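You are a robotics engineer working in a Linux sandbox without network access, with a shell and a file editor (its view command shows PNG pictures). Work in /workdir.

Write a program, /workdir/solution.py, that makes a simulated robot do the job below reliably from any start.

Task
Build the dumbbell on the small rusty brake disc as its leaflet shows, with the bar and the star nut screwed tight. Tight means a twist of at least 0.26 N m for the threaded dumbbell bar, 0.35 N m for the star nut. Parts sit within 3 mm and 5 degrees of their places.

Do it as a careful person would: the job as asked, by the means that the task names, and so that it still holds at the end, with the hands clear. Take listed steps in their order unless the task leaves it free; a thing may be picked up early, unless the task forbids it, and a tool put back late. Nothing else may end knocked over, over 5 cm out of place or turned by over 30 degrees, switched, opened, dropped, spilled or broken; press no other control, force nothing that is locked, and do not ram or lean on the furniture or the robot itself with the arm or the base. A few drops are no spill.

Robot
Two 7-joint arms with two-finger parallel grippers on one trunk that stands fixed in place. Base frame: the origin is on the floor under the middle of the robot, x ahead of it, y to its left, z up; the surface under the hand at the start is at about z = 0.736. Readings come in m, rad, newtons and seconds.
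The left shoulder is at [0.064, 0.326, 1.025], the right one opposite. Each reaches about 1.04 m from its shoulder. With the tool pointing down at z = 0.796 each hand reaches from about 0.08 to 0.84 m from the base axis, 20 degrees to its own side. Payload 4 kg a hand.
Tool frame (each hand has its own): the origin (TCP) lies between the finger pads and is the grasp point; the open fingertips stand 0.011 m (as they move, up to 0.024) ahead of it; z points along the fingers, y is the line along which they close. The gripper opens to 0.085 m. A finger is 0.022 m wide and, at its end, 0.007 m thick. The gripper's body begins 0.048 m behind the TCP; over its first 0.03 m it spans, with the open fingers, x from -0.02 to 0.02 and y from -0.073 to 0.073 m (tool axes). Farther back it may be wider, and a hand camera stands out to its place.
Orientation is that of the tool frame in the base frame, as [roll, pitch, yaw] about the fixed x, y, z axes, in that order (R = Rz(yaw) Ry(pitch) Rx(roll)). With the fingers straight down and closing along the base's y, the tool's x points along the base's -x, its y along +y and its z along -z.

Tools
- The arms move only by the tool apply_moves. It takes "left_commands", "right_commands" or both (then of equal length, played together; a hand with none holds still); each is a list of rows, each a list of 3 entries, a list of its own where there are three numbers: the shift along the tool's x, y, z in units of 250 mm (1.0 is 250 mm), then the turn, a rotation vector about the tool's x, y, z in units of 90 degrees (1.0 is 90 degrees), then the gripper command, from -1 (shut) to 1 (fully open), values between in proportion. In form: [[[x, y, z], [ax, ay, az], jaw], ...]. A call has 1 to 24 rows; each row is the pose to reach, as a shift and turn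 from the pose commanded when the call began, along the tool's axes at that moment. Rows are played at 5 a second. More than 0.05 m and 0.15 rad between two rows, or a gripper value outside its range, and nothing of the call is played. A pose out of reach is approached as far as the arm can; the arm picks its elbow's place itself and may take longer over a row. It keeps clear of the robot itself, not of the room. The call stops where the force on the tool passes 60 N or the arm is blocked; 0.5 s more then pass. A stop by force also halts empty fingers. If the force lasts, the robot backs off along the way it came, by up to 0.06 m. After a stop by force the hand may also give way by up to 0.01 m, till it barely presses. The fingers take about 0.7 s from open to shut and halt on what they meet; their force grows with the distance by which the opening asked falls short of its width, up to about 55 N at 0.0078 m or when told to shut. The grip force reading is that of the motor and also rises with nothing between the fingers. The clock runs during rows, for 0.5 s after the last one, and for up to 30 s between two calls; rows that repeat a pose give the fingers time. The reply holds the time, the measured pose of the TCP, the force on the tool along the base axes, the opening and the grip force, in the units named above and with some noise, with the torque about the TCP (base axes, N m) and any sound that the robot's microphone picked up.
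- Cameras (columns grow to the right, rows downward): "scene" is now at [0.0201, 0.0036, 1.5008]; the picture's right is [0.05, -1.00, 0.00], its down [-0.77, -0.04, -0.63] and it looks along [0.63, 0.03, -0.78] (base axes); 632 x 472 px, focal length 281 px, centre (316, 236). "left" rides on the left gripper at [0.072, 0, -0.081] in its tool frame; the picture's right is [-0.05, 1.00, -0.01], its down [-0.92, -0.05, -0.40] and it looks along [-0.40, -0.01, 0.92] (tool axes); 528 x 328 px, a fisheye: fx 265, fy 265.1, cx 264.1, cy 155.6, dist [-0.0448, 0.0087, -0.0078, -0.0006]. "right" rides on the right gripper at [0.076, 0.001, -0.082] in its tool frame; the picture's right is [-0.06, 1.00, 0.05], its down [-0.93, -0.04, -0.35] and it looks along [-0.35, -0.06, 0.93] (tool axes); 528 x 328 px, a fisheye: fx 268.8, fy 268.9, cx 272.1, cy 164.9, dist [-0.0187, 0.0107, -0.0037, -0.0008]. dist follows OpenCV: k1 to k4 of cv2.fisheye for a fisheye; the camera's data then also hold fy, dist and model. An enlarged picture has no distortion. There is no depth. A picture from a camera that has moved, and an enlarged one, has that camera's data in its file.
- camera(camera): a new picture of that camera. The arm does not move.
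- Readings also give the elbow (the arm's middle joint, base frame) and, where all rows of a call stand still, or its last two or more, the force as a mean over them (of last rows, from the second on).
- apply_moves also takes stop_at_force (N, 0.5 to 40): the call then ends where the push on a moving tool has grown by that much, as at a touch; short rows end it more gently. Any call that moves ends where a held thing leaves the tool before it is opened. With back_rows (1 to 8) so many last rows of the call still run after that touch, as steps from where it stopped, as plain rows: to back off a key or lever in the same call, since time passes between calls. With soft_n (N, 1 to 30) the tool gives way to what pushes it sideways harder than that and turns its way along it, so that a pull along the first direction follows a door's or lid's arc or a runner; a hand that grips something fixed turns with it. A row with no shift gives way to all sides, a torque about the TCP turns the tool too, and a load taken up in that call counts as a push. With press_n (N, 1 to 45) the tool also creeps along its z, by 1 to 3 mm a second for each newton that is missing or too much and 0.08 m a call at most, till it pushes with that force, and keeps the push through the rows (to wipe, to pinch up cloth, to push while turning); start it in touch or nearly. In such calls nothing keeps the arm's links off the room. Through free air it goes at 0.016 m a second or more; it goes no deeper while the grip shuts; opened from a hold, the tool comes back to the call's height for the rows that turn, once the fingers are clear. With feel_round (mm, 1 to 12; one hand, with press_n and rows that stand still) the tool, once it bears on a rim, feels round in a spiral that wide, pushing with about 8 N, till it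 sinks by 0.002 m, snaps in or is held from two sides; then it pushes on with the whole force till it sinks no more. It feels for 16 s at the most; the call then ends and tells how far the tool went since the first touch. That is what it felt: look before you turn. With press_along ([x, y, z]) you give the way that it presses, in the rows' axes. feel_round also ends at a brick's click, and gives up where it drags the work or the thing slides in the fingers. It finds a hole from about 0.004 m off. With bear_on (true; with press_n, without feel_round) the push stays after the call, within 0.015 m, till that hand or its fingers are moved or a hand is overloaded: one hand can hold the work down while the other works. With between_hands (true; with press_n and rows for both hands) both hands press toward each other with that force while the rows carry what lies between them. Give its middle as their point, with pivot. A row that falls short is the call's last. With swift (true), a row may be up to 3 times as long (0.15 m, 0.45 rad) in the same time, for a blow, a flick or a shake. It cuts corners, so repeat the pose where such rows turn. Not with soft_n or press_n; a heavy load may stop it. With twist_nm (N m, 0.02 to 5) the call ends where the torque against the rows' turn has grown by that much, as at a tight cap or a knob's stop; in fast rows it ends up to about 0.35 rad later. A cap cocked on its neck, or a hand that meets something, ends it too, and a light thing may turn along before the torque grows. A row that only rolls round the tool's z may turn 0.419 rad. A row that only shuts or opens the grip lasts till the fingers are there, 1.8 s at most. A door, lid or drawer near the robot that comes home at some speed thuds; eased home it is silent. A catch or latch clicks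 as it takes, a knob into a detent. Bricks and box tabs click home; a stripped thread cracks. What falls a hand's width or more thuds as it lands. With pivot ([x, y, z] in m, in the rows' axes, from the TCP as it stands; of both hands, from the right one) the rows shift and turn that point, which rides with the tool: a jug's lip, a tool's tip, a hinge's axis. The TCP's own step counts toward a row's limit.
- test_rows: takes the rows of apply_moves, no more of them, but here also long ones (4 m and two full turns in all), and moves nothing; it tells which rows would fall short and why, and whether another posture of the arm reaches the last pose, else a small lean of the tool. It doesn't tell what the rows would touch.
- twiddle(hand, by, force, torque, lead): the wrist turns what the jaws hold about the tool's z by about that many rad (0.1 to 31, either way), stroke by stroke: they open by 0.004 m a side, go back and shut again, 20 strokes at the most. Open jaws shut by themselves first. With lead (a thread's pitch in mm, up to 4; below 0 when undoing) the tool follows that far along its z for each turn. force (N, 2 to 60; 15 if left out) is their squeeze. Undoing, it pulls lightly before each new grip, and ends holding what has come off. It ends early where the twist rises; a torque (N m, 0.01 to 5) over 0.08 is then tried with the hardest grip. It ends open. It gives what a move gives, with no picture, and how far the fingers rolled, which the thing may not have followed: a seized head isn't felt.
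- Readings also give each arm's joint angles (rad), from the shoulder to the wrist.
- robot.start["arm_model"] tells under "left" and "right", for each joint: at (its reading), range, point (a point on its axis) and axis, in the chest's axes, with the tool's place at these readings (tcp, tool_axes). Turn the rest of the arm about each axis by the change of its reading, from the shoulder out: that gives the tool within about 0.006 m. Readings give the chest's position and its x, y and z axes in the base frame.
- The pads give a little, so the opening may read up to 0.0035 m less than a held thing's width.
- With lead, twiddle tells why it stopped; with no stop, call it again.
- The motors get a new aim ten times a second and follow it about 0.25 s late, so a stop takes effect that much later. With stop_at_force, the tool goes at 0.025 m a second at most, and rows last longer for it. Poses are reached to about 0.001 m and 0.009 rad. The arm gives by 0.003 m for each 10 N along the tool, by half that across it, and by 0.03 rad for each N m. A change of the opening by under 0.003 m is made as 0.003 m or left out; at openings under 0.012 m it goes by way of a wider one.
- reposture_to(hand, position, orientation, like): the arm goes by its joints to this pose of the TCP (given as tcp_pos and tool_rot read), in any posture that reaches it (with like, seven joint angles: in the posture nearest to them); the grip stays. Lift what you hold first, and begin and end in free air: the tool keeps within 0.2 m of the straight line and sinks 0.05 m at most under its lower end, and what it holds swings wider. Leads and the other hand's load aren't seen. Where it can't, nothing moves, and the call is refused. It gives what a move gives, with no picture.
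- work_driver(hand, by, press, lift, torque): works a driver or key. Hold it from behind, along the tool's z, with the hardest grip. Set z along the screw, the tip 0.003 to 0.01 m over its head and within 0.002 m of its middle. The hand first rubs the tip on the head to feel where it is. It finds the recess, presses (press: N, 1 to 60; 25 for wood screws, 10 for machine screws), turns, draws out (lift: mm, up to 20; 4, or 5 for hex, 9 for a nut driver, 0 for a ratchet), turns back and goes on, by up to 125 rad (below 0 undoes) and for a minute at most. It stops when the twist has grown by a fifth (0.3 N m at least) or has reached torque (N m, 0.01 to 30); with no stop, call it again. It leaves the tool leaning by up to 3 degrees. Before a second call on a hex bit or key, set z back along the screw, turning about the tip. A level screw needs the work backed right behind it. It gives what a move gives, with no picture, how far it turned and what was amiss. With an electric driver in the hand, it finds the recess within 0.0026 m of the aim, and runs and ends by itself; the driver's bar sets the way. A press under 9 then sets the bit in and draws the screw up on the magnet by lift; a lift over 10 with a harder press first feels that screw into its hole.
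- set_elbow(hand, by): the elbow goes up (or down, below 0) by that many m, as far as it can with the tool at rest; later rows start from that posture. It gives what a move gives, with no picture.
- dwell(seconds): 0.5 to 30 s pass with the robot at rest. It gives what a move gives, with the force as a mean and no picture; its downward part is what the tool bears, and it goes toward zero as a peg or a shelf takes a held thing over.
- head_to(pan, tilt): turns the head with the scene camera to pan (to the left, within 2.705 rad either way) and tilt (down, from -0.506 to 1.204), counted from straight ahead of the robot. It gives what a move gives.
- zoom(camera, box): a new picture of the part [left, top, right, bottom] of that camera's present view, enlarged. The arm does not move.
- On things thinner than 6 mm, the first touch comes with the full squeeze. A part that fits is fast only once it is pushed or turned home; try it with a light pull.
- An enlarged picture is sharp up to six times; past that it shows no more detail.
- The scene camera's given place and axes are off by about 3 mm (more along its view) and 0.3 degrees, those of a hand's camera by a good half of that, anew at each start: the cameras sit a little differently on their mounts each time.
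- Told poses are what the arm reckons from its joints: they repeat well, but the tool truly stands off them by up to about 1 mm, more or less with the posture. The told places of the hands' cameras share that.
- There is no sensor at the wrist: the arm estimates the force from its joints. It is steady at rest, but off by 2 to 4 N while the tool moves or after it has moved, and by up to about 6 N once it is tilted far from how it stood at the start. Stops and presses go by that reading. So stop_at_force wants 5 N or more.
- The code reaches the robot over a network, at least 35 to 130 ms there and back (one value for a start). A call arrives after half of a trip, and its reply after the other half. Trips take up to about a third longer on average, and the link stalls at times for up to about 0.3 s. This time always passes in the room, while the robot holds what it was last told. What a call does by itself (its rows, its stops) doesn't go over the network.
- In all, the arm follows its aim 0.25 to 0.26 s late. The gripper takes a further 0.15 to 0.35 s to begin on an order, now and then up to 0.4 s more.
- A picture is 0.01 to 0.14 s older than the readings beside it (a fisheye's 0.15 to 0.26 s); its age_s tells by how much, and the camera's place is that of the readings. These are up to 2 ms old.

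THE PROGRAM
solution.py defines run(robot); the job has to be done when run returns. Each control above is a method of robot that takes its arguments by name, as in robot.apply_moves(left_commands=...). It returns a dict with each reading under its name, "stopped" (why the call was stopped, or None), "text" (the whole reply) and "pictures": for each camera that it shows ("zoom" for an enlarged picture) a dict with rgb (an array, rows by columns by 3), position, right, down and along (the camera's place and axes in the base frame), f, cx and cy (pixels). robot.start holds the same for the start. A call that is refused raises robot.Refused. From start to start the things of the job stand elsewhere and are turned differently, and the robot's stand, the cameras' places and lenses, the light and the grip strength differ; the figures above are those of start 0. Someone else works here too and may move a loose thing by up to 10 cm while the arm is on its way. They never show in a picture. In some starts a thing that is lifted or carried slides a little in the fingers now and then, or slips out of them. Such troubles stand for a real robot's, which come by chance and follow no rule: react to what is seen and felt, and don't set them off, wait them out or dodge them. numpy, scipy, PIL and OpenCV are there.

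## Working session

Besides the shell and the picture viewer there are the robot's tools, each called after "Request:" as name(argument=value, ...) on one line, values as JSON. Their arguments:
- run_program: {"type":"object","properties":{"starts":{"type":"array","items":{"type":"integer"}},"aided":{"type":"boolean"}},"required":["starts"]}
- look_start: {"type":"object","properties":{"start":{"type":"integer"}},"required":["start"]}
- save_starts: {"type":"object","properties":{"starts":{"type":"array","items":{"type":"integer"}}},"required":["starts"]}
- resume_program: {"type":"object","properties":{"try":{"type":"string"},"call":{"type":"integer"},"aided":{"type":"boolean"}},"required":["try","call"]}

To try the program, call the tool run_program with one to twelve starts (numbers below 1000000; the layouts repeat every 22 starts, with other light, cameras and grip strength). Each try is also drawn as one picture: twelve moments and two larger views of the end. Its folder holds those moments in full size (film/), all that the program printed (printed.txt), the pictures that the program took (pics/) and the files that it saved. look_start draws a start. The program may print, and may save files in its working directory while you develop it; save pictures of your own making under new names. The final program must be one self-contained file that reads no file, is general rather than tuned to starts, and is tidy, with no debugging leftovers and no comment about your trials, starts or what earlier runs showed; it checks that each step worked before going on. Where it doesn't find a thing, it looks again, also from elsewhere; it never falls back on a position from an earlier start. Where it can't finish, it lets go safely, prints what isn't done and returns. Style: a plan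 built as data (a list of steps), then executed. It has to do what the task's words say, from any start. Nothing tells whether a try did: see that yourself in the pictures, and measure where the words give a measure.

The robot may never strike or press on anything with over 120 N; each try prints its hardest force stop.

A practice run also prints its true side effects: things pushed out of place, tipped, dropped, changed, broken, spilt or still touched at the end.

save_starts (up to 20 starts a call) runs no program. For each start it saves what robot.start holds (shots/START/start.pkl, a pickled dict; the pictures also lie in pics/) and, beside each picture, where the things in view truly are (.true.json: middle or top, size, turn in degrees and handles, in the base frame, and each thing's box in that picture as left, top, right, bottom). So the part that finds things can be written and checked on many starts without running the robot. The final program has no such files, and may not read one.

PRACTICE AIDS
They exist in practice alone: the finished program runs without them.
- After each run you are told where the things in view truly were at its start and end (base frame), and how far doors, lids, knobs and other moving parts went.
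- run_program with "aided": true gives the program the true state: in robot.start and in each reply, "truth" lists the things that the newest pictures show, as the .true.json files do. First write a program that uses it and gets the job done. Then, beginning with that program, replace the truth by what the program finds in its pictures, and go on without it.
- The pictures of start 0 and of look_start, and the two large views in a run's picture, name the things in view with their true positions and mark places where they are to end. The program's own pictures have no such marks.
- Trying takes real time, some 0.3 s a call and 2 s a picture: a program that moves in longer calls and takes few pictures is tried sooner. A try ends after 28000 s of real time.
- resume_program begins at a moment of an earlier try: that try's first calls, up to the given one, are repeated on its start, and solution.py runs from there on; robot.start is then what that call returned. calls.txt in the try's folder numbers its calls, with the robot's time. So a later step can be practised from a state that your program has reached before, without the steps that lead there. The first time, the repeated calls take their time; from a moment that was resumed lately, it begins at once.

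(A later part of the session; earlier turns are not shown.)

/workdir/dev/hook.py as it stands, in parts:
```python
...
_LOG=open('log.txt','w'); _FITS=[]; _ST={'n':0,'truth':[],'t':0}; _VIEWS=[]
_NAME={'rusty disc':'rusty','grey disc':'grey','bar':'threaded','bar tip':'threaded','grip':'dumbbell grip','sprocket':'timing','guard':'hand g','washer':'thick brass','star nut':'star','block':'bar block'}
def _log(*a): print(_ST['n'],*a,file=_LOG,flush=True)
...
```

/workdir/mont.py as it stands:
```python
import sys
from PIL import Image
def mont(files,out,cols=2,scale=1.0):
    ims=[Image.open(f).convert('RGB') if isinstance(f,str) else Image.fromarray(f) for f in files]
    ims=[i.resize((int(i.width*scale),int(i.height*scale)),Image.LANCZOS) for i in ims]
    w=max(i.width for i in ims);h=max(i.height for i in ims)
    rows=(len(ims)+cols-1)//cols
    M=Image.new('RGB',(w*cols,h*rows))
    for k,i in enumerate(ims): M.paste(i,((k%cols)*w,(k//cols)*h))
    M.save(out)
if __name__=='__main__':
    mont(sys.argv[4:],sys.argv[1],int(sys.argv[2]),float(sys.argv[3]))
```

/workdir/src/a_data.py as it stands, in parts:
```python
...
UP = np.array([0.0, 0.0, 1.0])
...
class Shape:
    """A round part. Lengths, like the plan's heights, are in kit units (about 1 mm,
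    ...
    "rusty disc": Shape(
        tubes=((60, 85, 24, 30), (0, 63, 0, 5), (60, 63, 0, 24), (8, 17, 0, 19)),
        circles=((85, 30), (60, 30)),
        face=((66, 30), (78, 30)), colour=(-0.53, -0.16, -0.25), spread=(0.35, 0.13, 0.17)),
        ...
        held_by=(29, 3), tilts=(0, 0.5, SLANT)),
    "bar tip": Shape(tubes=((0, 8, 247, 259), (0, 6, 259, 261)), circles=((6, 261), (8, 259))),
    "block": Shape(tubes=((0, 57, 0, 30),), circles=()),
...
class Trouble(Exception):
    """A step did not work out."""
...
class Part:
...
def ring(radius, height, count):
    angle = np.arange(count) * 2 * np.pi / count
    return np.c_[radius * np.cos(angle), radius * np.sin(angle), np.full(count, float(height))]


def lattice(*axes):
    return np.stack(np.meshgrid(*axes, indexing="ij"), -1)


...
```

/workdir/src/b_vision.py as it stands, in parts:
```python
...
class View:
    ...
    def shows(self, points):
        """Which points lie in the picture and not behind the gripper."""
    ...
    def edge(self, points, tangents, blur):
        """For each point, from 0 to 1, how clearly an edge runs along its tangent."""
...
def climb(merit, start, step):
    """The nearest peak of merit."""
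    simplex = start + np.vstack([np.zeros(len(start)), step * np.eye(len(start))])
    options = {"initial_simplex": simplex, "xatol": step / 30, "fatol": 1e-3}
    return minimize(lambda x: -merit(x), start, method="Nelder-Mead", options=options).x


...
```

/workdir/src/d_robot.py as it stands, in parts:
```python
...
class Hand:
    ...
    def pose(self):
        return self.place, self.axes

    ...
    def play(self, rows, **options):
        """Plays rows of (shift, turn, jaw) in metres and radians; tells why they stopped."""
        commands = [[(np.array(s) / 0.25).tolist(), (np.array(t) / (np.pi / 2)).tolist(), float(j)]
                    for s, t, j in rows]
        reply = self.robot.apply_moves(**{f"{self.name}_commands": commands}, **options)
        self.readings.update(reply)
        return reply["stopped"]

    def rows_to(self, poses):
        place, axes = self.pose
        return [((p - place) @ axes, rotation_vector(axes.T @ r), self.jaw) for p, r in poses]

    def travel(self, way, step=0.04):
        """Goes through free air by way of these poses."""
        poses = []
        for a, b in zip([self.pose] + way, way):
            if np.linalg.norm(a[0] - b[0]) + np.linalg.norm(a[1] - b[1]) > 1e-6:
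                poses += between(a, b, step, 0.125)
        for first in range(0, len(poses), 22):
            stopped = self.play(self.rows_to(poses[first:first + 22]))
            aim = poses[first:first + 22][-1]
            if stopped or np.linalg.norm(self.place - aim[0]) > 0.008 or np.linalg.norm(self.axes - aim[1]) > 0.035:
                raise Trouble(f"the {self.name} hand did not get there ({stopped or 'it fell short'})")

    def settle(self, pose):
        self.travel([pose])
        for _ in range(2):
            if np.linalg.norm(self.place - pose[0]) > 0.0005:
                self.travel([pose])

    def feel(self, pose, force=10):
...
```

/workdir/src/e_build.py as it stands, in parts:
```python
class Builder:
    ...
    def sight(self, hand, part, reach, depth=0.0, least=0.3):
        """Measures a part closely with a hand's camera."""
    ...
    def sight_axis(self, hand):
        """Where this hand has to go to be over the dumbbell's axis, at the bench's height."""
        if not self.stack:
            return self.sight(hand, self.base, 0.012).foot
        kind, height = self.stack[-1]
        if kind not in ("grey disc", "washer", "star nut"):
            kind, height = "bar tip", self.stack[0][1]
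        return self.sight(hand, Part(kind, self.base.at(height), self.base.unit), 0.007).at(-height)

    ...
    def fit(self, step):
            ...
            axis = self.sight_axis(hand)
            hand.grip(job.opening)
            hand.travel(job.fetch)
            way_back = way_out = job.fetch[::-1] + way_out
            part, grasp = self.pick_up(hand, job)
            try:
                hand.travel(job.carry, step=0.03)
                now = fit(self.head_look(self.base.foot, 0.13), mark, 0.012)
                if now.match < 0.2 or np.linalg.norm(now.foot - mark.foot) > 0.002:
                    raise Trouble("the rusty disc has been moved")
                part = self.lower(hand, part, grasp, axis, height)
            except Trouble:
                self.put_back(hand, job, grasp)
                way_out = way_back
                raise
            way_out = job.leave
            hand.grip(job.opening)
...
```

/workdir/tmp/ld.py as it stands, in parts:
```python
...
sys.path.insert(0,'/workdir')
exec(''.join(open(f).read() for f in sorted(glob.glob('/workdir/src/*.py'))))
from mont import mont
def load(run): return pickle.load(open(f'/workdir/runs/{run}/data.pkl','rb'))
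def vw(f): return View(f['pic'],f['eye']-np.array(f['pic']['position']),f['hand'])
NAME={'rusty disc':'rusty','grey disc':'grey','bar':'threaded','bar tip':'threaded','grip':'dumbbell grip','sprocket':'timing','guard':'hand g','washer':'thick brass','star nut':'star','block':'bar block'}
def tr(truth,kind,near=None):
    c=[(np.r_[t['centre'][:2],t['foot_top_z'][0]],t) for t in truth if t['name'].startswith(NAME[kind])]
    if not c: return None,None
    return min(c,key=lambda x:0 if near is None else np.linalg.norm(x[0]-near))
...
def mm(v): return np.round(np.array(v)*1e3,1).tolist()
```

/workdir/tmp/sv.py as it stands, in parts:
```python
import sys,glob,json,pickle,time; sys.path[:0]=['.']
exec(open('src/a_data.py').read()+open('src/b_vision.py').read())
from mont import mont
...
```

View /workdir/tmp/a.png

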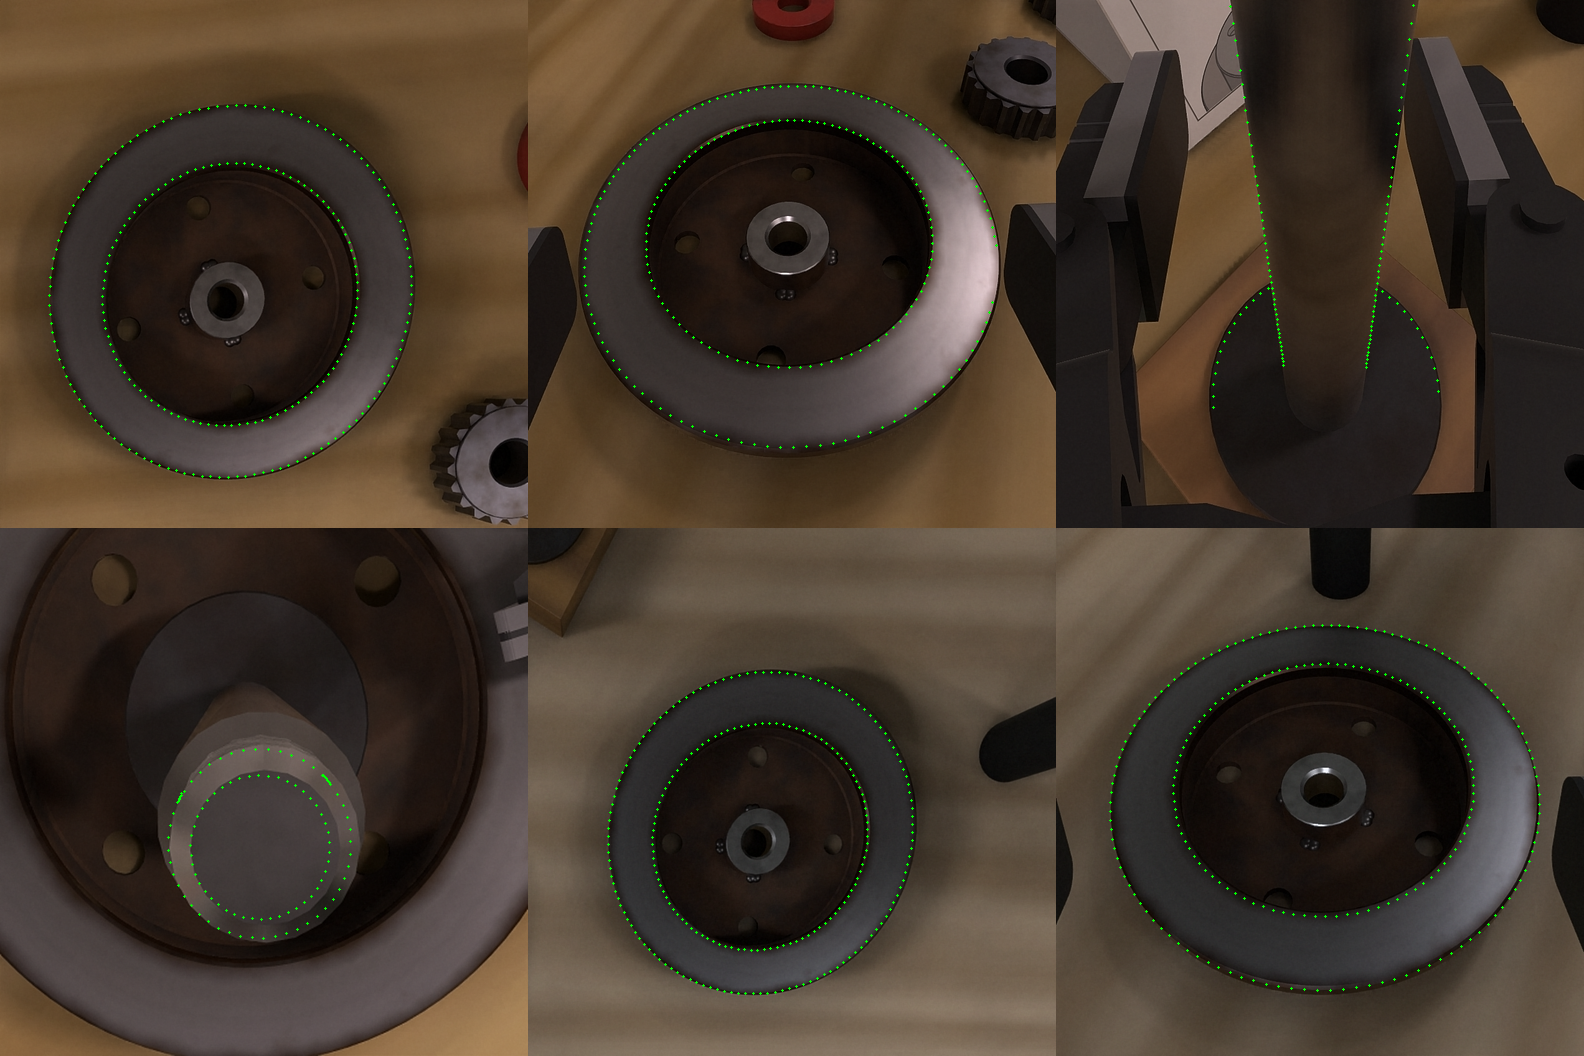

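```bash
cd /workdir && cat > tmp/a.py <<'E'
exec(open('tmp/ld.py').read())
import matplotlib; matplotlib.use('Agg')
E
python tmp/a.py; cat > tmp/a.py <<'E'
exec(open('tmp/ld.py').read())
# free circle fits: for given z guess optimise (x,y,r); then look for z making all concentric
for run,idx in (('014_start0',[0,1,2]),('014_start1',[0,1,2,4,6])):
    d=load(run)
    for i in idx:
        f=d['fits'][i]; v=vw(f); foot,t=tr(f['truth'],'rusty disc'); u=t['size'][0]/170
        res=Part(**f['res']); 
        p=fit(v,Part('rusty disc',foot,u),0.005)
        out=[]
        for r,z in ((85,30),(60,30),(16,19),(9,19),(7,17.5)):
            P=ring(1,0,120); T=np.cross(UP,P)
            def m(x,b): 
                pts=p.foot+u*(P*x[2]+[x[0],x[1],z]); return (v.edge(pts,T,b)*v.shows(pts)).mean()
            best=None
            g=lattice(np.arange(-3,3.1,.5),np.arange(-3,3.1,.5),r+np.arange(-1,1.1,.25)*(1.5 if r>10 else .8)).reshape(-1,3)
            x=g[np.argmax([m(x,1.2) for x in g])]
            x=climb(lambda y:m(y,0.8),x,0.3); out.append((np.round(x,2).tolist(),round(m(x,.8),2)))
        e=(v.eye-p.foot); print(run,i,mm(p.foot-foot),'slope',np.round(e[:2]/e[2],2),out)
E
python tmp/a.py
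```

```text
014_start0 0 [0.2, -1.3, 0.0] slope [-0.09  0.2 ] [([-0.14, 0.17, 84.92], np.float64(0.72)), ([-0.28, 0.82, 58.37], np.float64(0.73)), ([-0.12, 0.22, 17.69], np.float64(0.8)), ([-0.46, 1.14, 8.68], np.float64(0.79)), ([-1.02, 2.41, 7.46], np.float64(0.66))]
014_start0 1 [0.0, -1.7, 0.0] slope [-0.09 -0.17] [([-0.18, -0.16, 85.04], np.float64(0.74)), ([0.35, -1.13, 58.97], np.float64(0.57)), ([-0.14, -0.04, 17.72], np.float64(0.77)), ([-0.22, -0.21, 8.22], np.float64(0.77)), ([-0.09, 0.06, 8.25], np.float64(0.77))]
014_start0 2 [0.3, 0.4, 0.0] slope [-0.24  0.53] [([0.61, 0.16, 84.11], np.float64(0.64)), ([-0.41, 0.71, 57.95], np.float64(0.78)), ([-0.02, -0.06, 17.74], np.float64(0.84)), ([-0.39, 1.02, 8.44], np.float64(0.84)), ([-0.05, 0.11, 8.47], np.float64(0.84))]
014_start1 0 [-0.4, -1.5, 0.0] slope [-0.07  0.2 ] [([-0.17, 0.08, 85.08], np.float64(0.74)), ([-0.19, 0.83, 58.58], np.float64(0.73)), ([-0.16, 0.15, 17.74], np.float64(0.79)), ([-0.12, 1.23, 8.78], np.float64(0.76)), ([-0.65, 2.33, 7.58], np.float64(0.75))]
014_start1 1 [-0.5, -1.7, 0.0] slope [-0.07 -0.19] [([-0.03, 0.02, 84.9], np.float64(0.74)), ([0.63, -0.89, 59.06], np.float64(0.61)), ([-0.04, 0.16, 17.74], np.float64(0.79)), ([-0.2, -0.15, 8.2], np.float64(0.78)), ([-0.09, 0.15, 8.22], np.float64(0.78))]
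014_start1 2 [-0.3, -0.2, 0.0] slope [-0.23  0.55] [([-0.13, 0.13, 84.63], np.float64(0.73)), ([-0.21, 0.65, 58.02], np.float64(0.75)), ([-0.13, -0.14, 17.74], np.float64(0.81)), ([-0.45, 1.04, 8.56], np.float64(0.79)), ([-0.07, 0.16, 8.62], np.float64(0.79))]
014_start1 4 [-0.2, -0.4, 0.0] slope [-0.24  0.55] [([-0.0, 0.15, 84.66], np.float64(0.74)), ([-0.14, 0.72, 58.03], np.float64(0.76)), ([0.01, -0.09, 17.75], np.float64(0.81)), ([-0.28, 1.01, 8.43], np.float64(0.78)), ([0.16, 0.21, 8.55], np.float64(0.79))]
014_start1 6 [-1.0, 0.8, 0.0] slope [-0.23  0.55] [([0.11, -0.35, 84.39], np.float64(0.73)), ([0.03, 0.13, 57.88], np.float64(0.75)), ([0.23, -0.65, 17.7], np.float64(0.81)), ([0.01, 0.47, 8.45], np.float64(0.79)), ([0.37, -0.4, 8.51], np.float64(0.79))]Traceback (most recent call last):
  File "/workdir/tmp/a.py", line 2, in <module>
    import matplotlib; matplotlib.use('Agg')
    ^^^^^^^^^^^^^^^^^
ModuleNotFoundError: No module named 'matplotlib'
```

```bash
cd /workdir && python - <<'E'
import re
def sub(f,a,b):
    s=open(f).read(); assert s.count(a)==1,(f,a,s.count(a)); open(f,'w').write(s.replace(a,b))
sub('src/a_data.py','''tubes=((60, 85, 24, 30), (0, 63, 0, 5), (60, 63, 0, 24), (8, 17, 0, 19)),
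        circles=((85, 30), (60, 30)),''','''tubes=((58, 85, 24, 29.5), (0, 63, 0, 5), (58, 63, 0, 24), (8.4, 17.7, 0, 19)),
        circles=((84.9, 29.5), (58.2, 29), (17.7, 19), (8.4, 17.5)),''')
sub('src/a_data.py','''    "bar tip": Shape(''','''    "hub": Shape(tubes=((8.4, 17.7, 0, 19),), circles=((17.7, 19), (10, 19), (8.4, 17.5))),
    "bar tip": Shape(''')
sub('src/d_robot.py','''        for first in range(0, len(poses), 22):
            stopped = self.play(self.rows_to(poses[first:first + 22]))
            aim = poses[first:first + 22][-1]
            if stopped or np.linalg.norm(self.place - aim[0]) > 0.008 or np.linalg.norm(self.axes - aim[1]) > 0.035:
                raise Trouble(f"the {self.name} hand did not get there ({stopped or 'it fell short'})")

    def settle(self, pose):
        self.travel([pose])
        for _ in range(2):
            if np.linalg.norm(self.place - pose[0]) > 0.0005:
                self.travel([pose])
''','''        while poses:
            count = len(poses) if len(poses) < 5 else min(len(poses) - 2, 8)
            leg, poses = poses[:count], poses[count:]
            stopped = self.play(self.rows_to(leg if poses else leg + leg[-1:] * 3))
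            if stopped or np.linalg.norm(self.place - leg[-1][0]) > 0.01 or np.linalg.norm(self.axes - leg[-1][1]) > 0.07:
                raise Trouble(f"the {self.name} hand did not get there ({stopped or 'it fell short'})")

    def settle(self, pose):
        self.travel([pose])
        for _ in range(2):
            if np.linalg.norm(self.place - pose[0]) > 0.0006:
                self.travel([pose])
''')
sub('src/e_build.py','''        if not self.stack:
            return self.sight(hand, self.base, 0.012).foot
        kind, height = self.stack[-1]
        if kind not in ("grey disc", "washer", "star nut"):''','''        kind, height = self.stack[-1] if self.stack else ("hub", 0)
        if kind not in ("hub", "grey disc", "washer", "star nut"):''')
sub('src/e_build.py','np.linalg.norm(now.foot - mark.foot) > 0.002','np.linalg.norm(now.foot - mark.foot) > 0.0035')
E
cat > tmp/sub.py <<'E'
def sub(f,a,b):
    f='/workdir/src/'+{'a':'a_data','b':'b_vision','c':'c_plan','d':'d_robot','e':'e_build'}[f]+'.py' if len(f)==1 else f
    s=open(f).read(); assert s.count(a)==1,(f,a,s.count(a)); open(f,'w').write(s.replace(a,b))
E
cat > mk.sh <<'E'
#!/bin/bash
cd /workdir; cat src/*.py dev/hook.py > solution.py && python -c "import ast;ast.parse(open('solution.py').read())"
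E
chmod +x mk.sh; ./mk.sh
```

```text
(no output)
```

Request:
run_program(starts=[0,1], aided=true)

```text
start 0: the program crashed; ended at 61 s after 32 calls; force stops 0; side effects: none; picture: runs/015_start0/film.png
truly, at the start (base frame, m): rusty dumbbell disc middle [0.542, 0.055, 0.752], turned -78.0 degrees; timing sprocket middle [0.454, -0.088, 0.748], turned -90.0 degrees; hand guard middle [0.608, -0.125, 0.742], turned -83.0 degrees; dumbbell grip middle [0.743, 0.052, 0.791], turned -135.0 degrees; hand guard middle [0.455, -0.279, 0.742], turned -58.0 degrees; timing sprocket middle [0.425, -0.199, 0.748], turned -64.0 degrees; grey dumbbell disc middle [0.48, 0.278, 0.762], turned -119.0 degrees; thick brass washer middle [0.705, -0.238, 0.741], turned -68.0 degrees; threaded dumbbell bar middle [0.706, 0.247, 0.891], turned 31.0 degrees; star nut middle [0.735, 0.349, 0.746], turned -105.0 degrees; white spacer middle [0.455, 0.492, 0.74], turned -69.0 degrees; bar block middle [0.706, 0.247, 0.752], turned -85.0 degrees; white spacer middle [0.442, 0.57, 0.74], turned -110.0 degrees; black pulley wheel middle [0.6, 0.563, 0.744], turned -42.0 degrees; long steel sleeve middle [0.661, 0.544, 0.754], turned -83.0 degrees
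truly, at the end (base frame, m): rusty dumbbell disc middle [0.542, 0.055, 0.752], turned -78.0 degrees; timing sprocket middle [0.454, -0.088, 0.748], turned -90.0 degrees; hand guard middle [0.608, -0.125, 0.742], turned -83.0 degrees; dumbbell grip middle [0.743, 0.052, 0.791], turned -135.0 degrees; hand guard middle [0.455, -0.279, 0.742], turned -58.0 degrees; timing sprocket middle [0.425, -0.199, 0.748], turned -64.0 degrees; grey dumbbell disc middle [0.48, 0.278, 0.762], turned -119.0 degrees; thick brass washer middle [0.705, -0.238, 0.741], turned -68.0 degrees; threaded dumbbell bar middle [0.706, 0.247, 0.891], turned 31.0 degrees; star nut middle [0.735, 0.349, 0.746], turned -105.0 degrees; white spacer middle [0.455, 0.492, 0.74], turned -69.0 degrees; long steel sleeve middle [0.661, 0.544, 0.754], turned -83.0 degrees; black pulley wheel middle [0.6, 0.563, 0.744], turned -42.0 degrees
Traceback (most recent call last):
  File "solution.py", line 1276, in run
    try: _run(_Spy(robot))
         ~~~~^^^^^^^^^^^^^
  File "solution.py", line 1223, in run
    getattr(builder, step["do"])(step)
    ~~~~~~~~~~~~~~~~~~~~~~~~~~~~^^^^^^
  File "solution.py", line 1032, in fit
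    axis = self.sight_axis(hand)
  File "solution.py", line 986, in sight_axis
    return self.sight(hand, Part(kind, self.base.at(height), self.base.unit), 0.007).at(-height)
           ~~~~~~~~~~^^^^^^^^^^^^^^^^^^^^^^^^^^^^^^^^^^^^^^^^^^^^^^^^^^^^^^^^^^^^^^^
  File "solution.py", line 974, in sight
    seen = fit(view, part, reach, depth)
  File "solution.py", line 1260, in fit
    _log('FIT',who,'hand' if view.hand else 'head',r.kind,'m %.2f'%r.match,'moved',_mm(r.foot-part.foot),'lean %.1f'%np.degrees(np.arccos(min(1,r.turn[2,2]))),_err(r))
                                                                                                                                                               ~~~~^^^
  File "solution.py", line 1240, in _err
    c=[(np.r_[t['centre'][:2],t['foot_top_z'][0]],t) for t in _ST['truth'] if t['name'].startswith(_NAME[p.kind])]
                                                                                                   ~~~~~^^^^^^^^
KeyError: 'hub'

start 1: the program crashed; ended at 69 s after 34 calls; force stops 0; side effects: none; picture: runs/015_start1/film.png
truly, at the start (base frame, m): rusty dumbbell disc middle [0.568, 0.025, 0.756], turned -92.0 degrees; timing sprocket middle [0.4, -0.057, 0.753], turned -143.0 degrees; hand guard middle [0.713, -0.19, 0.748], turned -93.0 degrees; dumbbell grip middle [0.609, -0.109, 0.791], turned -116.0 degrees; hand guard middle [0.621, -0.262, 0.748], turned -75.0 degrees; timing sprocket middle [0.488, -0.235, 0.753], turned -104.0 degrees; grey dumbbell disc middle [0.534, 0.241, 0.766], turned -96.0 degrees; thick brass washer middle [0.511, -0.332, 0.747], turned -57.0 degrees; threaded dumbbell bar middle [0.722, 0.135, 0.879], turned -159.0 degrees; star nut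 middle [0.753, 0.275, 0.752], turned -91.0 degrees; bar block middle [0.722, 0.135, 0.756], turned -122.0 degrees; white spacer middle [0.504, 0.449, 0.747], turned -81.0 degrees; black pulley wheel middle [0.589, 0.48, 0.752], turned -107.0 degrees; long steel sleeve middle [0.687, 0.465, 0.761], turned -120.0 degrees; white spacer middle [0.543, 0.545, 0.747], turned -61.0 degrees
truly, at the end (base frame, m): rusty dumbbell disc middle [0.568, 0.025, 0.756], turned -92.0 degrees; timing sprocket middle [0.4, -0.057, 0.753], turned -143.0 degrees; hand guard middle [0.713, -0.19, 0.748], turned -93.0 degrees; dumbbell grip middle [0.609, -0.109, 0.791], turned -116.0 degrees; hand guard middle [0.621, -0.262, 0.748], turned -75.0 degrees; timing sprocket middle [0.488, -0.235, 0.753], turned -104.0 degrees; grey dumbbell disc middle [0.534, 0.241, 0.766], turned -96.0 degrees; thick brass washer middle [0.511, -0.332, 0.747], turned -57.0 degrees; threaded dumbbell bar middle [0.722, 0.135, 0.879], turned -159.0 degrees; star nut middle [0.753, 0.275, 0.752], turned -91.0 degrees; white spacer middle [0.504, 0.449, 0.747], turned -81.0 degrees; black pulley wheel middle [0.589, 0.48, 0.752], turned -107.0 degrees; long steel sleeve middle [0.687, 0.465, 0.761], turned -120.0 degrees; white spacer middle [0.543, 0.545, 0.747], turned -61.0 degrees
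Traceback (most recent call last):
  File "solution.py", line 1276, in run
    try: _run(_Spy(robot))
         ~~~~^^^^^^^^^^^^^
  File "solution.py", line 1223, in run
    getattr(builder, step["do"])(step)
    ~~~~~~~~~~~~~~~~~~~~~~~~~~~~^^^^^^
  File "solution.py", line 1032, in fit
    axis = self.sight_axis(hand)
  File "solution.py", line 986, in sight_axis
    return self.sight(hand, Part(kind, self.base.at(height), self.base.unit), 0.007).at(-height)
           ~~~~~~~~~~^^^^^^^^^^^^^^^^^^^^^^^^^^^^^^^^^^^^^^^^^^^^^^^^^^^^^^^^^^^^^^^
  File "solution.py", line 974, in sight
    seen = fit(view, part, reach, depth)
  File "solution.py", line 1260, in fit
    _log('FIT',who,'hand' if view.hand else 'head',r.kind,'m %.2f'%r.match,'moved',_mm(r.foot-part.foot),'lean %.1f'%np.degrees(np.arccos(min(1,r.turn[2,2]))),_err(r))
                                                                                                                                                               ~~~~^^^
  File "solution.py", line 1240, in _err
    c=[(np.r_[t['centre'][:2],t['foot_top_z'][0]],t) for t in _ST['truth'] if t['name'].startswith(_NAME[p.kind])]
                                                                                                   ~~~~~^^^^^^^^
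KeyError: 'hub'
```

```bash
cd /workdir && sed -i "s/_NAME={'rusty disc':'rusty',/_NAME={'hub':'rusty','rusty disc':'rusty',/; s/_NAME\[p.kind\]/_NAME.get(p.kind,'?')/" dev/hook.py && sed -i "s/NAME={'rusty disc':'rusty',/NAME={'hub':'rusty','rusty disc':'rusty',/" tmp/ld.py && ./mk.sh; grep BASE runs/015*/log.txt
```

```text
runs/015_start0/log.txt:21 BASE [542.2, 54.1, 733.2] unit 1.0552 0.7344671588486666 err [0.2, -0.9, -2.8] tilt 0 yaw -78.0 head [-4.8, 1.2, 0.0] cams [[0.3, 1.0, -1.8], [-0.6, -0.5, -2.1]]
runs/015_start1/log.txt:22 BASE [567.1, 23.2, 740.9] unit 0.9293 0.7293924089808888 err [-0.9, -1.8, -1.1] tilt 0 yaw -92.0 head [-2.4, 4.1, 0.0] cams [[0.1, -0.8, -2.5], [-2.6, -0.0, 2.2]]
```

Request:
run_program(starts=[0,1], aided=true)

```text
start 0: the program ran to its end; ended at 840 s after 424 calls; force stops 0; side effects: none; picture: runs/016_start0/film.png
truly, at the start (base frame, m): rusty dumbbell disc middle [0.542, 0.055, 0.752], turned -78.0 degrees; timing sprocket middle [0.454, -0.088, 0.748], turned -90.0 degrees; hand guard middle [0.608, -0.125, 0.742], turned -83.0 degrees; dumbbell grip middle [0.743, 0.052, 0.791], turned -135.0 degrees; hand guard middle [0.455, -0.279, 0.742], turned -58.0 degrees; timing sprocket middle [0.425, -0.199, 0.748], turned -64.0 degrees; grey dumbbell disc middle [0.48, 0.278, 0.762], turned -119.0 degrees; thick brass washer middle [0.705, -0.238, 0.741], turned -68.0 degrees; threaded dumbbell bar middle [0.706, 0.247, 0.891], turned 31.0 degrees; star nut middle [0.735, 0.349, 0.746], turned -105.0 degrees; white spacer middle [0.455, 0.492, 0.74], turned -69.0 degrees; bar block middle [0.706, 0.247, 0.752], turned -85.0 degrees; white spacer middle [0.442, 0.57, 0.74], turned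 -110.0 degrees; black pulley wheel middle [0.6, 0.563, 0.744], turned -42.0 degrees; long steel sleeve middle [0.661, 0.544, 0.754], turned -83.0 degrees
truly, at the end (base frame, m): rusty dumbbell disc middle [0.545, 0.056, 0.752], turned -81.0 degrees; timing sprocket middle [0.545, 0.057, 0.933], turned -89.0 degrees; hand guard middle [0.545, 0.056, 0.914], turned -59.0 degrees; dumbbell grip middle [0.545, 0.056, 0.853], turned -144.0 degrees; hand guard middle [0.545, 0.056, 0.792], turned -33.0 degrees; timing sprocket middle [0.545, 0.056, 0.773], turned -80.0 degrees; grey dumbbell disc middle [0.545, 0.056, 0.962], turned -132.0 degrees; thick brass washer middle [0.545, 0.056, 0.993], turned -108.0 degrees; threaded dumbbell bar middle [0.545, 0.056, 0.879], turned 137.0 degrees; star nut middle [0.545, 0.056, 1.009], turned -10.0 degrees; white spacer middle [0.455, 0.492, 0.74], turned -69.0 degrees; black heat shield middle [0.637, -0.548, 0.756], turned -85.0 degrees; white gas diffuser middle [0.686, -0.544, 0.759], turned -85.0 degrees; white spacer middle [0.442, 0.57, 0.74], turned -110.0 degrees
The dumbbell is built, with the bar and the star nut tight.

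start 1: the program ran to its end; ended at 553 s after 315 calls; force stops 0; side effects: none; picture: runs/016_start1/film.png
truly, at the start (base frame, m): rusty dumbbell disc middle [0.568, 0.025, 0.756], turned -92.0 degrees; timing sprocket middle [0.4, -0.057, 0.753], turned -143.0 degrees; hand guard middle [0.713, -0.19, 0.748], turned -93.0 degrees; dumbbell grip middle [0.609, -0.109, 0.791], turned -116.0 degrees; hand guard middle [0.621, -0.262, 0.748], turned -75.0 degrees; timing sprocket middle [0.488, -0.235, 0.753], turned -104.0 degrees; grey dumbbell disc middle [0.534, 0.241, 0.766], turned -96.0 degrees; thick brass washer middle [0.511, -0.332, 0.747], turned -57.0 degrees; threaded dumbbell bar middle [0.722, 0.135, 0.879], turned -159.0 degrees; star nut middle [0.753, 0.275, 0.752], turned -91.0 degrees; bar block middle [0.722, 0.135, 0.756], turned -122.0 degrees; white spacer middle [0.504, 0.449, 0.747], turned -81.0 degrees; black pulley wheel middle [0.589, 0.48, 0.752], turned -107.0 degrees; long steel sleeve middle [0.687, 0.465, 0.761], turned -120.0 degrees; white spacer middle [0.543, 0.545, 0.747], turned -61.0 degrees
truly, at the end (base frame, m): rusty dumbbell disc middle [0.577, -0.002, 0.756], turned -109.0 degrees; timing sprocket middle [0.4, -0.057, 0.753], turned -143.0 degrees; hand guard middle [0.713, -0.19, 0.748], turned -93.0 degrees; dumbbell grip middle [0.609, -0.109, 0.791], turned -116.0 degrees; hand guard middle [0.621, -0.262, 0.748], turned -75.0 degrees; timing sprocket middle [0.488, -0.235, 0.753], turned -104.0 degrees; grey dumbbell disc middle [0.534, 0.241, 0.766], turned -96.0 degrees; thick brass washer middle [0.511, -0.332, 0.747], turned -57.0 degrees; threaded dumbbell bar middle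 [0.577, -0.002, 0.869], turned -47.0 degrees; star nut middle [0.753, 0.275, 0.752], turned -91.0 degrees; bar block middle [0.721, 0.135, 0.756], turned -122.0 degrees; dumbbell leaflet middle [0.885, -0.134, 0.865], turned -90.0 degrees; white spacer middle [0.504, 0.449, 0.747], turned -81.0 degrees; black pulley wheel middle [0.589, 0.48, 0.752], turned -107.0 degrees; white spacer middle [0.543, 0.545, 0.747], turned -61.0 degrees
screw bar: the right hand did not get there (it fell short)
screw bar: the right hand did not get there (it fell short)
screw bar: the right hand did not get there (it fell short)
screw bar: the right hand did not get there (it fell short)
Not done: screw bar, fit sprocket, fit guard, fit grip, fit guard, fit sprocket, fit grey disc, fit washer, fit star nut, screw star nut
```

```bash
cd /workdir; grep -v "  mv\|SPOT" runs/016_start0/log.txt | cut -c1-150 | sed 's/ tilt 0//; s/ lean 0.0//' | grep -v "survey head"
```

```text
20 FIT <genexpr> hand rusty disc m 0.75 moved [1.5, 1.3, -12.0] err [0.4, -2.0, -8.0] yaw -78.0
20 FIT <genexpr> hand rusty disc m 0.72 moved [1.7, 3.2, -12.7] err [0.7, -0.0, -8.7] yaw -78.0
21 FIT find head rusty disc m 0.66 moved [5.2, -1.0, 0.0] err [5.2, -2.0, -3.1] yaw -78.0
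21 BASE [542.1, 54.0, 732.9] unit 1.0565 0.7329260122940808 err [0.1, -1.0, -3.1] yaw -78.0 head [-5.2, 1.0, 0.0] cams [[0.2, 1.0, -1.8], [-0.9
23 JOB 0.1s bar left [709.3, 247.9, 750.8] heading -0.70 1.2 open 39.1
26 FIT fit head rusty disc m 0.66 moved [0.3, -0.0, 0.0] err [0.0, -0.9, -3.1] yaw -78.0
29 FIT sight hand hub m 0.74 moved [1.6, -1.0, 0.0] err [1.4, -1.9, -3.1] yaw -78.0
34 FIT sight hand bar m 0.59 moved [-2.4, -1.7, 0.0] err [0.9, -0.8, -3.2] yaw 31.0
41 FIT fit head rusty disc m 0.43 moved [-0.4, -0.6, 0.0] err [-0.4, -1.6, -3.1] yaw -78.0
45 LOWERED bar [-0.0, -0.1, 0.0] err [0.3, -2.0, -3.0] yaw 4.0
62 FIT sight hand bar tip m 0.47 moved [-1.6, -0.1, 0.0] err [-1.6, -1.3, -3.0] yaw 5.0
98 JOB 0.9s sprocket right [422.5, -202.8, 732.9] heading 1.57 0.98 open 82.9
100 FIT fit head rusty disc m 0.38 moved [-0.8, -0.7, 0.0] err [0.1, -1.7, -3.1] yaw -80.0
103 FIT sight hand bar tip m 0.41 moved [0.0, 1.0, 0.0] err [0.9, -0.0, -2.8] yaw 138.0
108 FIT sight hand sprocket m 0.41 moved [3.3, 4.1, 0.0] err [0.7, 0.3, -3.1] yaw -64.0
119 FIT fit head rusty disc m 0.40 moved [0.0, -0.0, 0.0] err [0.1, -1.7, -3.1] yaw -80.0
120 FIT in_hand hand sprocket m 0.56 moved [0.3, -0.7, 1.3] lean 0.6 err [1.0, 0.3, -1.8] tilt 1 yaw -79.0
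120 FIT in_hand hand sprocket m 0.57 moved [-0.1, -0.3, 0.2] lean 0.2 err [0.9, -0.0, -1.6] tilt 1 yaw -79.0
125 LOWERED sprocket [0.3, -0.4, 1.3] err [0.2, -0.4, -1.6] yaw -79.0
132 JOB 0.2s guard right [452.8, -284.3, 732.9] heading 0.87 0.98 open 75.1
134 FIT fit head rusty disc m 0.40 moved [-0.9, -0.9, 0.0] err [0.1, -1.8, -3.1] yaw -80.0
137 FIT sight hand bar tip m 0.41 moved [0.1, 0.2, 0.0] err [1.1, -0.8, -2.8] yaw 138.0
142 FIT sight hand guard m 0.51 moved [3.0, 5.6, 0.0] err [0.9, 0.3, -3.1] yaw -58.0
152 FIT fit head rusty disc m 0.43 moved [0.0, -0.0, 0.0] err [0.1, -1.8, -3.1] yaw -80.0
153 FIT in_hand hand guard m 0.64 moved [0.1, -0.7, 1.6] lean 0.3 err [0.6, -0.3, -1.2] yaw -31.0
153 FIT in_hand hand guard m 0.64 moved [-0.0, -0.1, 0.1] lean 0.5 err [0.5, -0.4, -1.0] yaw -31.0
156 LOWERED guard [0.2, 0.3, 1.1] err [0.3, -0.4, -1.3] yaw -31.0
163 JOB 0.1s grip left [743.8, 48.5, 732.9] heading -1.05 0.98 open 52.9
166 FIT fit head rusty disc m 0.40 moved [-0.9, -0.9, 0.0] err [0.1, -1.9, -3.1] yaw -80.0
169 FIT sight hand bar tip m 0.38 moved [-0.8, -0.4, 0.0] err [0.2, -1.5, -2.8] yaw 139.0
174 FIT sight hand grip m 0.66 moved [-1.0, 1.8, 0.0] err [-0.2, -1.7, -3.1] yaw -135.0
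184 FIT fit head rusty disc m 0.40 moved [0.2, 0.1, 0.0] err [0.2, -1.8, -3.1] yaw -80.0
185 FIT in_hand hand grip m 0.62 moved [-0.8, 0.2, 1.5] lean 0.2 err [-0.6, -0.7, -1.0] yaw -141.0
185 FIT in_hand hand grip m 0.62 moved [0.0, 0.0, 0.1] lean 0.2 err [-0.6, -0.6, -0.9] yaw -141.0
188 LOWERED grip [0.1, 0.5, 1.4] err [-0.6, -0.9, -1.5] yaw -141.0
194 JOB 0.1s guard right [608.2, -129.9, 732.9] heading 0.87 0.98 open 75.1
196 FIT fit head rusty disc m 0.38 moved [-0.8, 0.2, 0.0] err [0.2, -2.0, -3.1] yaw -80.0
199 FIT sight hand bar tip m 0.45 moved [0.1, 1.7, 0.0] err [1.1, -0.5, -2.8] yaw 139.0
204 FIT sight hand guard m 0.42 moved [0.8, 4.7, 0.0] err [1.0, -0.2, -3.1] yaw -83.0
212 FIT fit head rusty disc m 0.39 moved [0.1, 0.0, 0.0] err [0.3, -2.0, -3.1] yaw -80.0
213 FIT in_hand hand guard m 0.63 moved [0.5, 0.2, 1.8] lean 0.7 err [0.9, 0.1, -0.7] tilt 1 yaw -58.0
213 FIT in_hand hand guard m 0.63 moved [-0.0, -0.1, 0.1] lean 1.2 err [0.8, -0.0, -0.6] tilt 1 yaw -58.0
216 LOWERED guard [0.0, 0.5, 0.7] err [0.1, -0.0, -1.2] yaw -57.0
222 JOB 0.1s sprocket right [451.3, -90.6, 732.9] heading 1.22 0.98 open 82.9
225 FIT fit head rusty disc m 0.38 moved [-0.7, -0.3, 0.0] err [0.1, -2.0, -3.1] yaw -80.0
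228 FIT sight hand bar tip m 0.44 moved [0.2, 1.1, 0.0] err [0.9, -0.6, -2.8] yaw 139.0
233 FIT sight hand sprocket m 0.43 moved [3.5, 2.7, 0.0] err [0.7, 0.1, -3.1] yaw -90.0
241 FIT fit head rusty disc m 0.39 moved [0.1, 0.1, 0.0] err [0.2, -1.9, -3.1] yaw -80.0
242 FIT in_hand hand sprocket m 0.57 moved [0.4, -0.7, 1.7] lean 0.5 err [0.7, 0.3, -1.6] yaw -85.0
242 FIT in_hand hand sprocket m 0.58 moved [-0.1, -0.2, 0.1] lean 1.3 err [0.7, 0.1, -1.6] yaw -85.0
245 LOWERED sprocket [0.1, 0.8, 0.4] err [1.0, 0.2, -1.8] yaw -85.0
251 JOB 0.2s grey disc left [478.4, 279.3, 732.9] heading -0.17 0 open 56.0
254 FIT fit head rusty disc m 0.38 moved [-0.5, -0.2, 0.0] err [0.1, -2.0, -3.1] yaw -80.0
257 FIT sight hand bar tip m 0.49 moved [-0.9, 0.6, 0.0] err [-0.3, -1.2, -2.8] yaw 139.0
262 FIT sight hand grey disc m 0.57 moved [-0.7, -1.3, 0.0] err [-2.4, -0.0, -3.1] yaw -119.0
270 FIT fit head rusty disc m 0.38 moved [0.2, 0.1, 0.0] err [0.3, -1.9, -3.1] yaw -80.0
271 FIT in_hand hand grey disc m 0.62 moved [2.0, -1.4, 2.5] lean 0.1 err [-0.2, -0.9, -0.7] yaw -128.0
271 FIT in_hand hand grey disc m 0.64 moved [-0.3, 0.1, -0.1] lean 0.3 err [-0.5, -0.8, -0.8] yaw -128.0
276 LOWERED grey disc [0.2, -0.2, 1.3] err [-0.2, -1.4, -0.0] yaw -128.0
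282 JOB 0.3s washer right [705.6, -244.6, 732.9] heading 1.92 0 open 68.7
285 FIT fit head rusty disc m 0.32 moved [2.1, 0.7, 0.0] err [-0.2, -1.5, -3.1] yaw -80.0
288 FIT sight hand grey disc m 0.43 moved [2.8, 2.3, 0.0] err [0.5, 0.1, -1.3] yaw -128.0
293 FIT sight hand washer m 0.54 moved [0.2, 4.9, 0.0] err [0.8, -1.7, -3.1] yaw -68.0
302 FIT fit head rusty disc m 0.33 moved [0.1, -0.5, 0.0] err [-0.1, -2.0, -3.1] yaw -80.0
303 FIT in_hand hand washer m 0.75 moved [0.7, 0.4, 1.7] lean 0.3 err [0.7, -1.0, -0.9] yaw -103.0
303 FIT in_hand hand washer m 0.75 moved [0.0, 0.1, 0.1] lean 0.4 err [0.7, -0.9, -0.8] yaw -103.0
307 LOWERED washer [0.1, -1.2, -0.1] err [0.6, -1.1, -1.6] yaw -103.0
313 JOB 0.2s star nut left [736.8, 350.5, 732.9] heading 0.79 0 open 79.3
315 FIT fit head rusty disc m 0.33 moved [3.0, 0.8, 0.0] err [-0.3, -1.6, -3.1] yaw -80.0
318 FIT sight hand washer m 0.72 moved [2.8, 1.2, 0.0] err [-0.5, -1.2, -1.5] yaw -103.0
323 FIT sight hand star nut m 0.64 moved [-2.9, -4.1, 0.0] err [-1.1, -2.6, -3.1] yaw -105.0
334 FIT fit head rusty disc m 0.32 moved [-2.9, -0.4, 0.0] err [-3.3, -1.9, -3.1] yaw -80.0
335 FIT in_hand hand star nut m 0.57 moved [1.8, -0.4, 2.1] lean 0.5 err [-1.2, -1.4, -1.1] yaw -142.0
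335 FIT in_hand hand star nut m 0.57 moved [-0.2, -0.0, -0.1] lean 0.6 err [-1.5, -1.4, -1.2] yaw -142.0
337 LOWERED star nut [-0.4, -0.5, 0.3] err [-0.8, -1.7, -1.1] yaw -142.0
353 FIT sight hand star nut m 0.57 moved [1.8, 1.2, 0.0] err [-0.4, -0.8, -1.4] yaw -142.0
```

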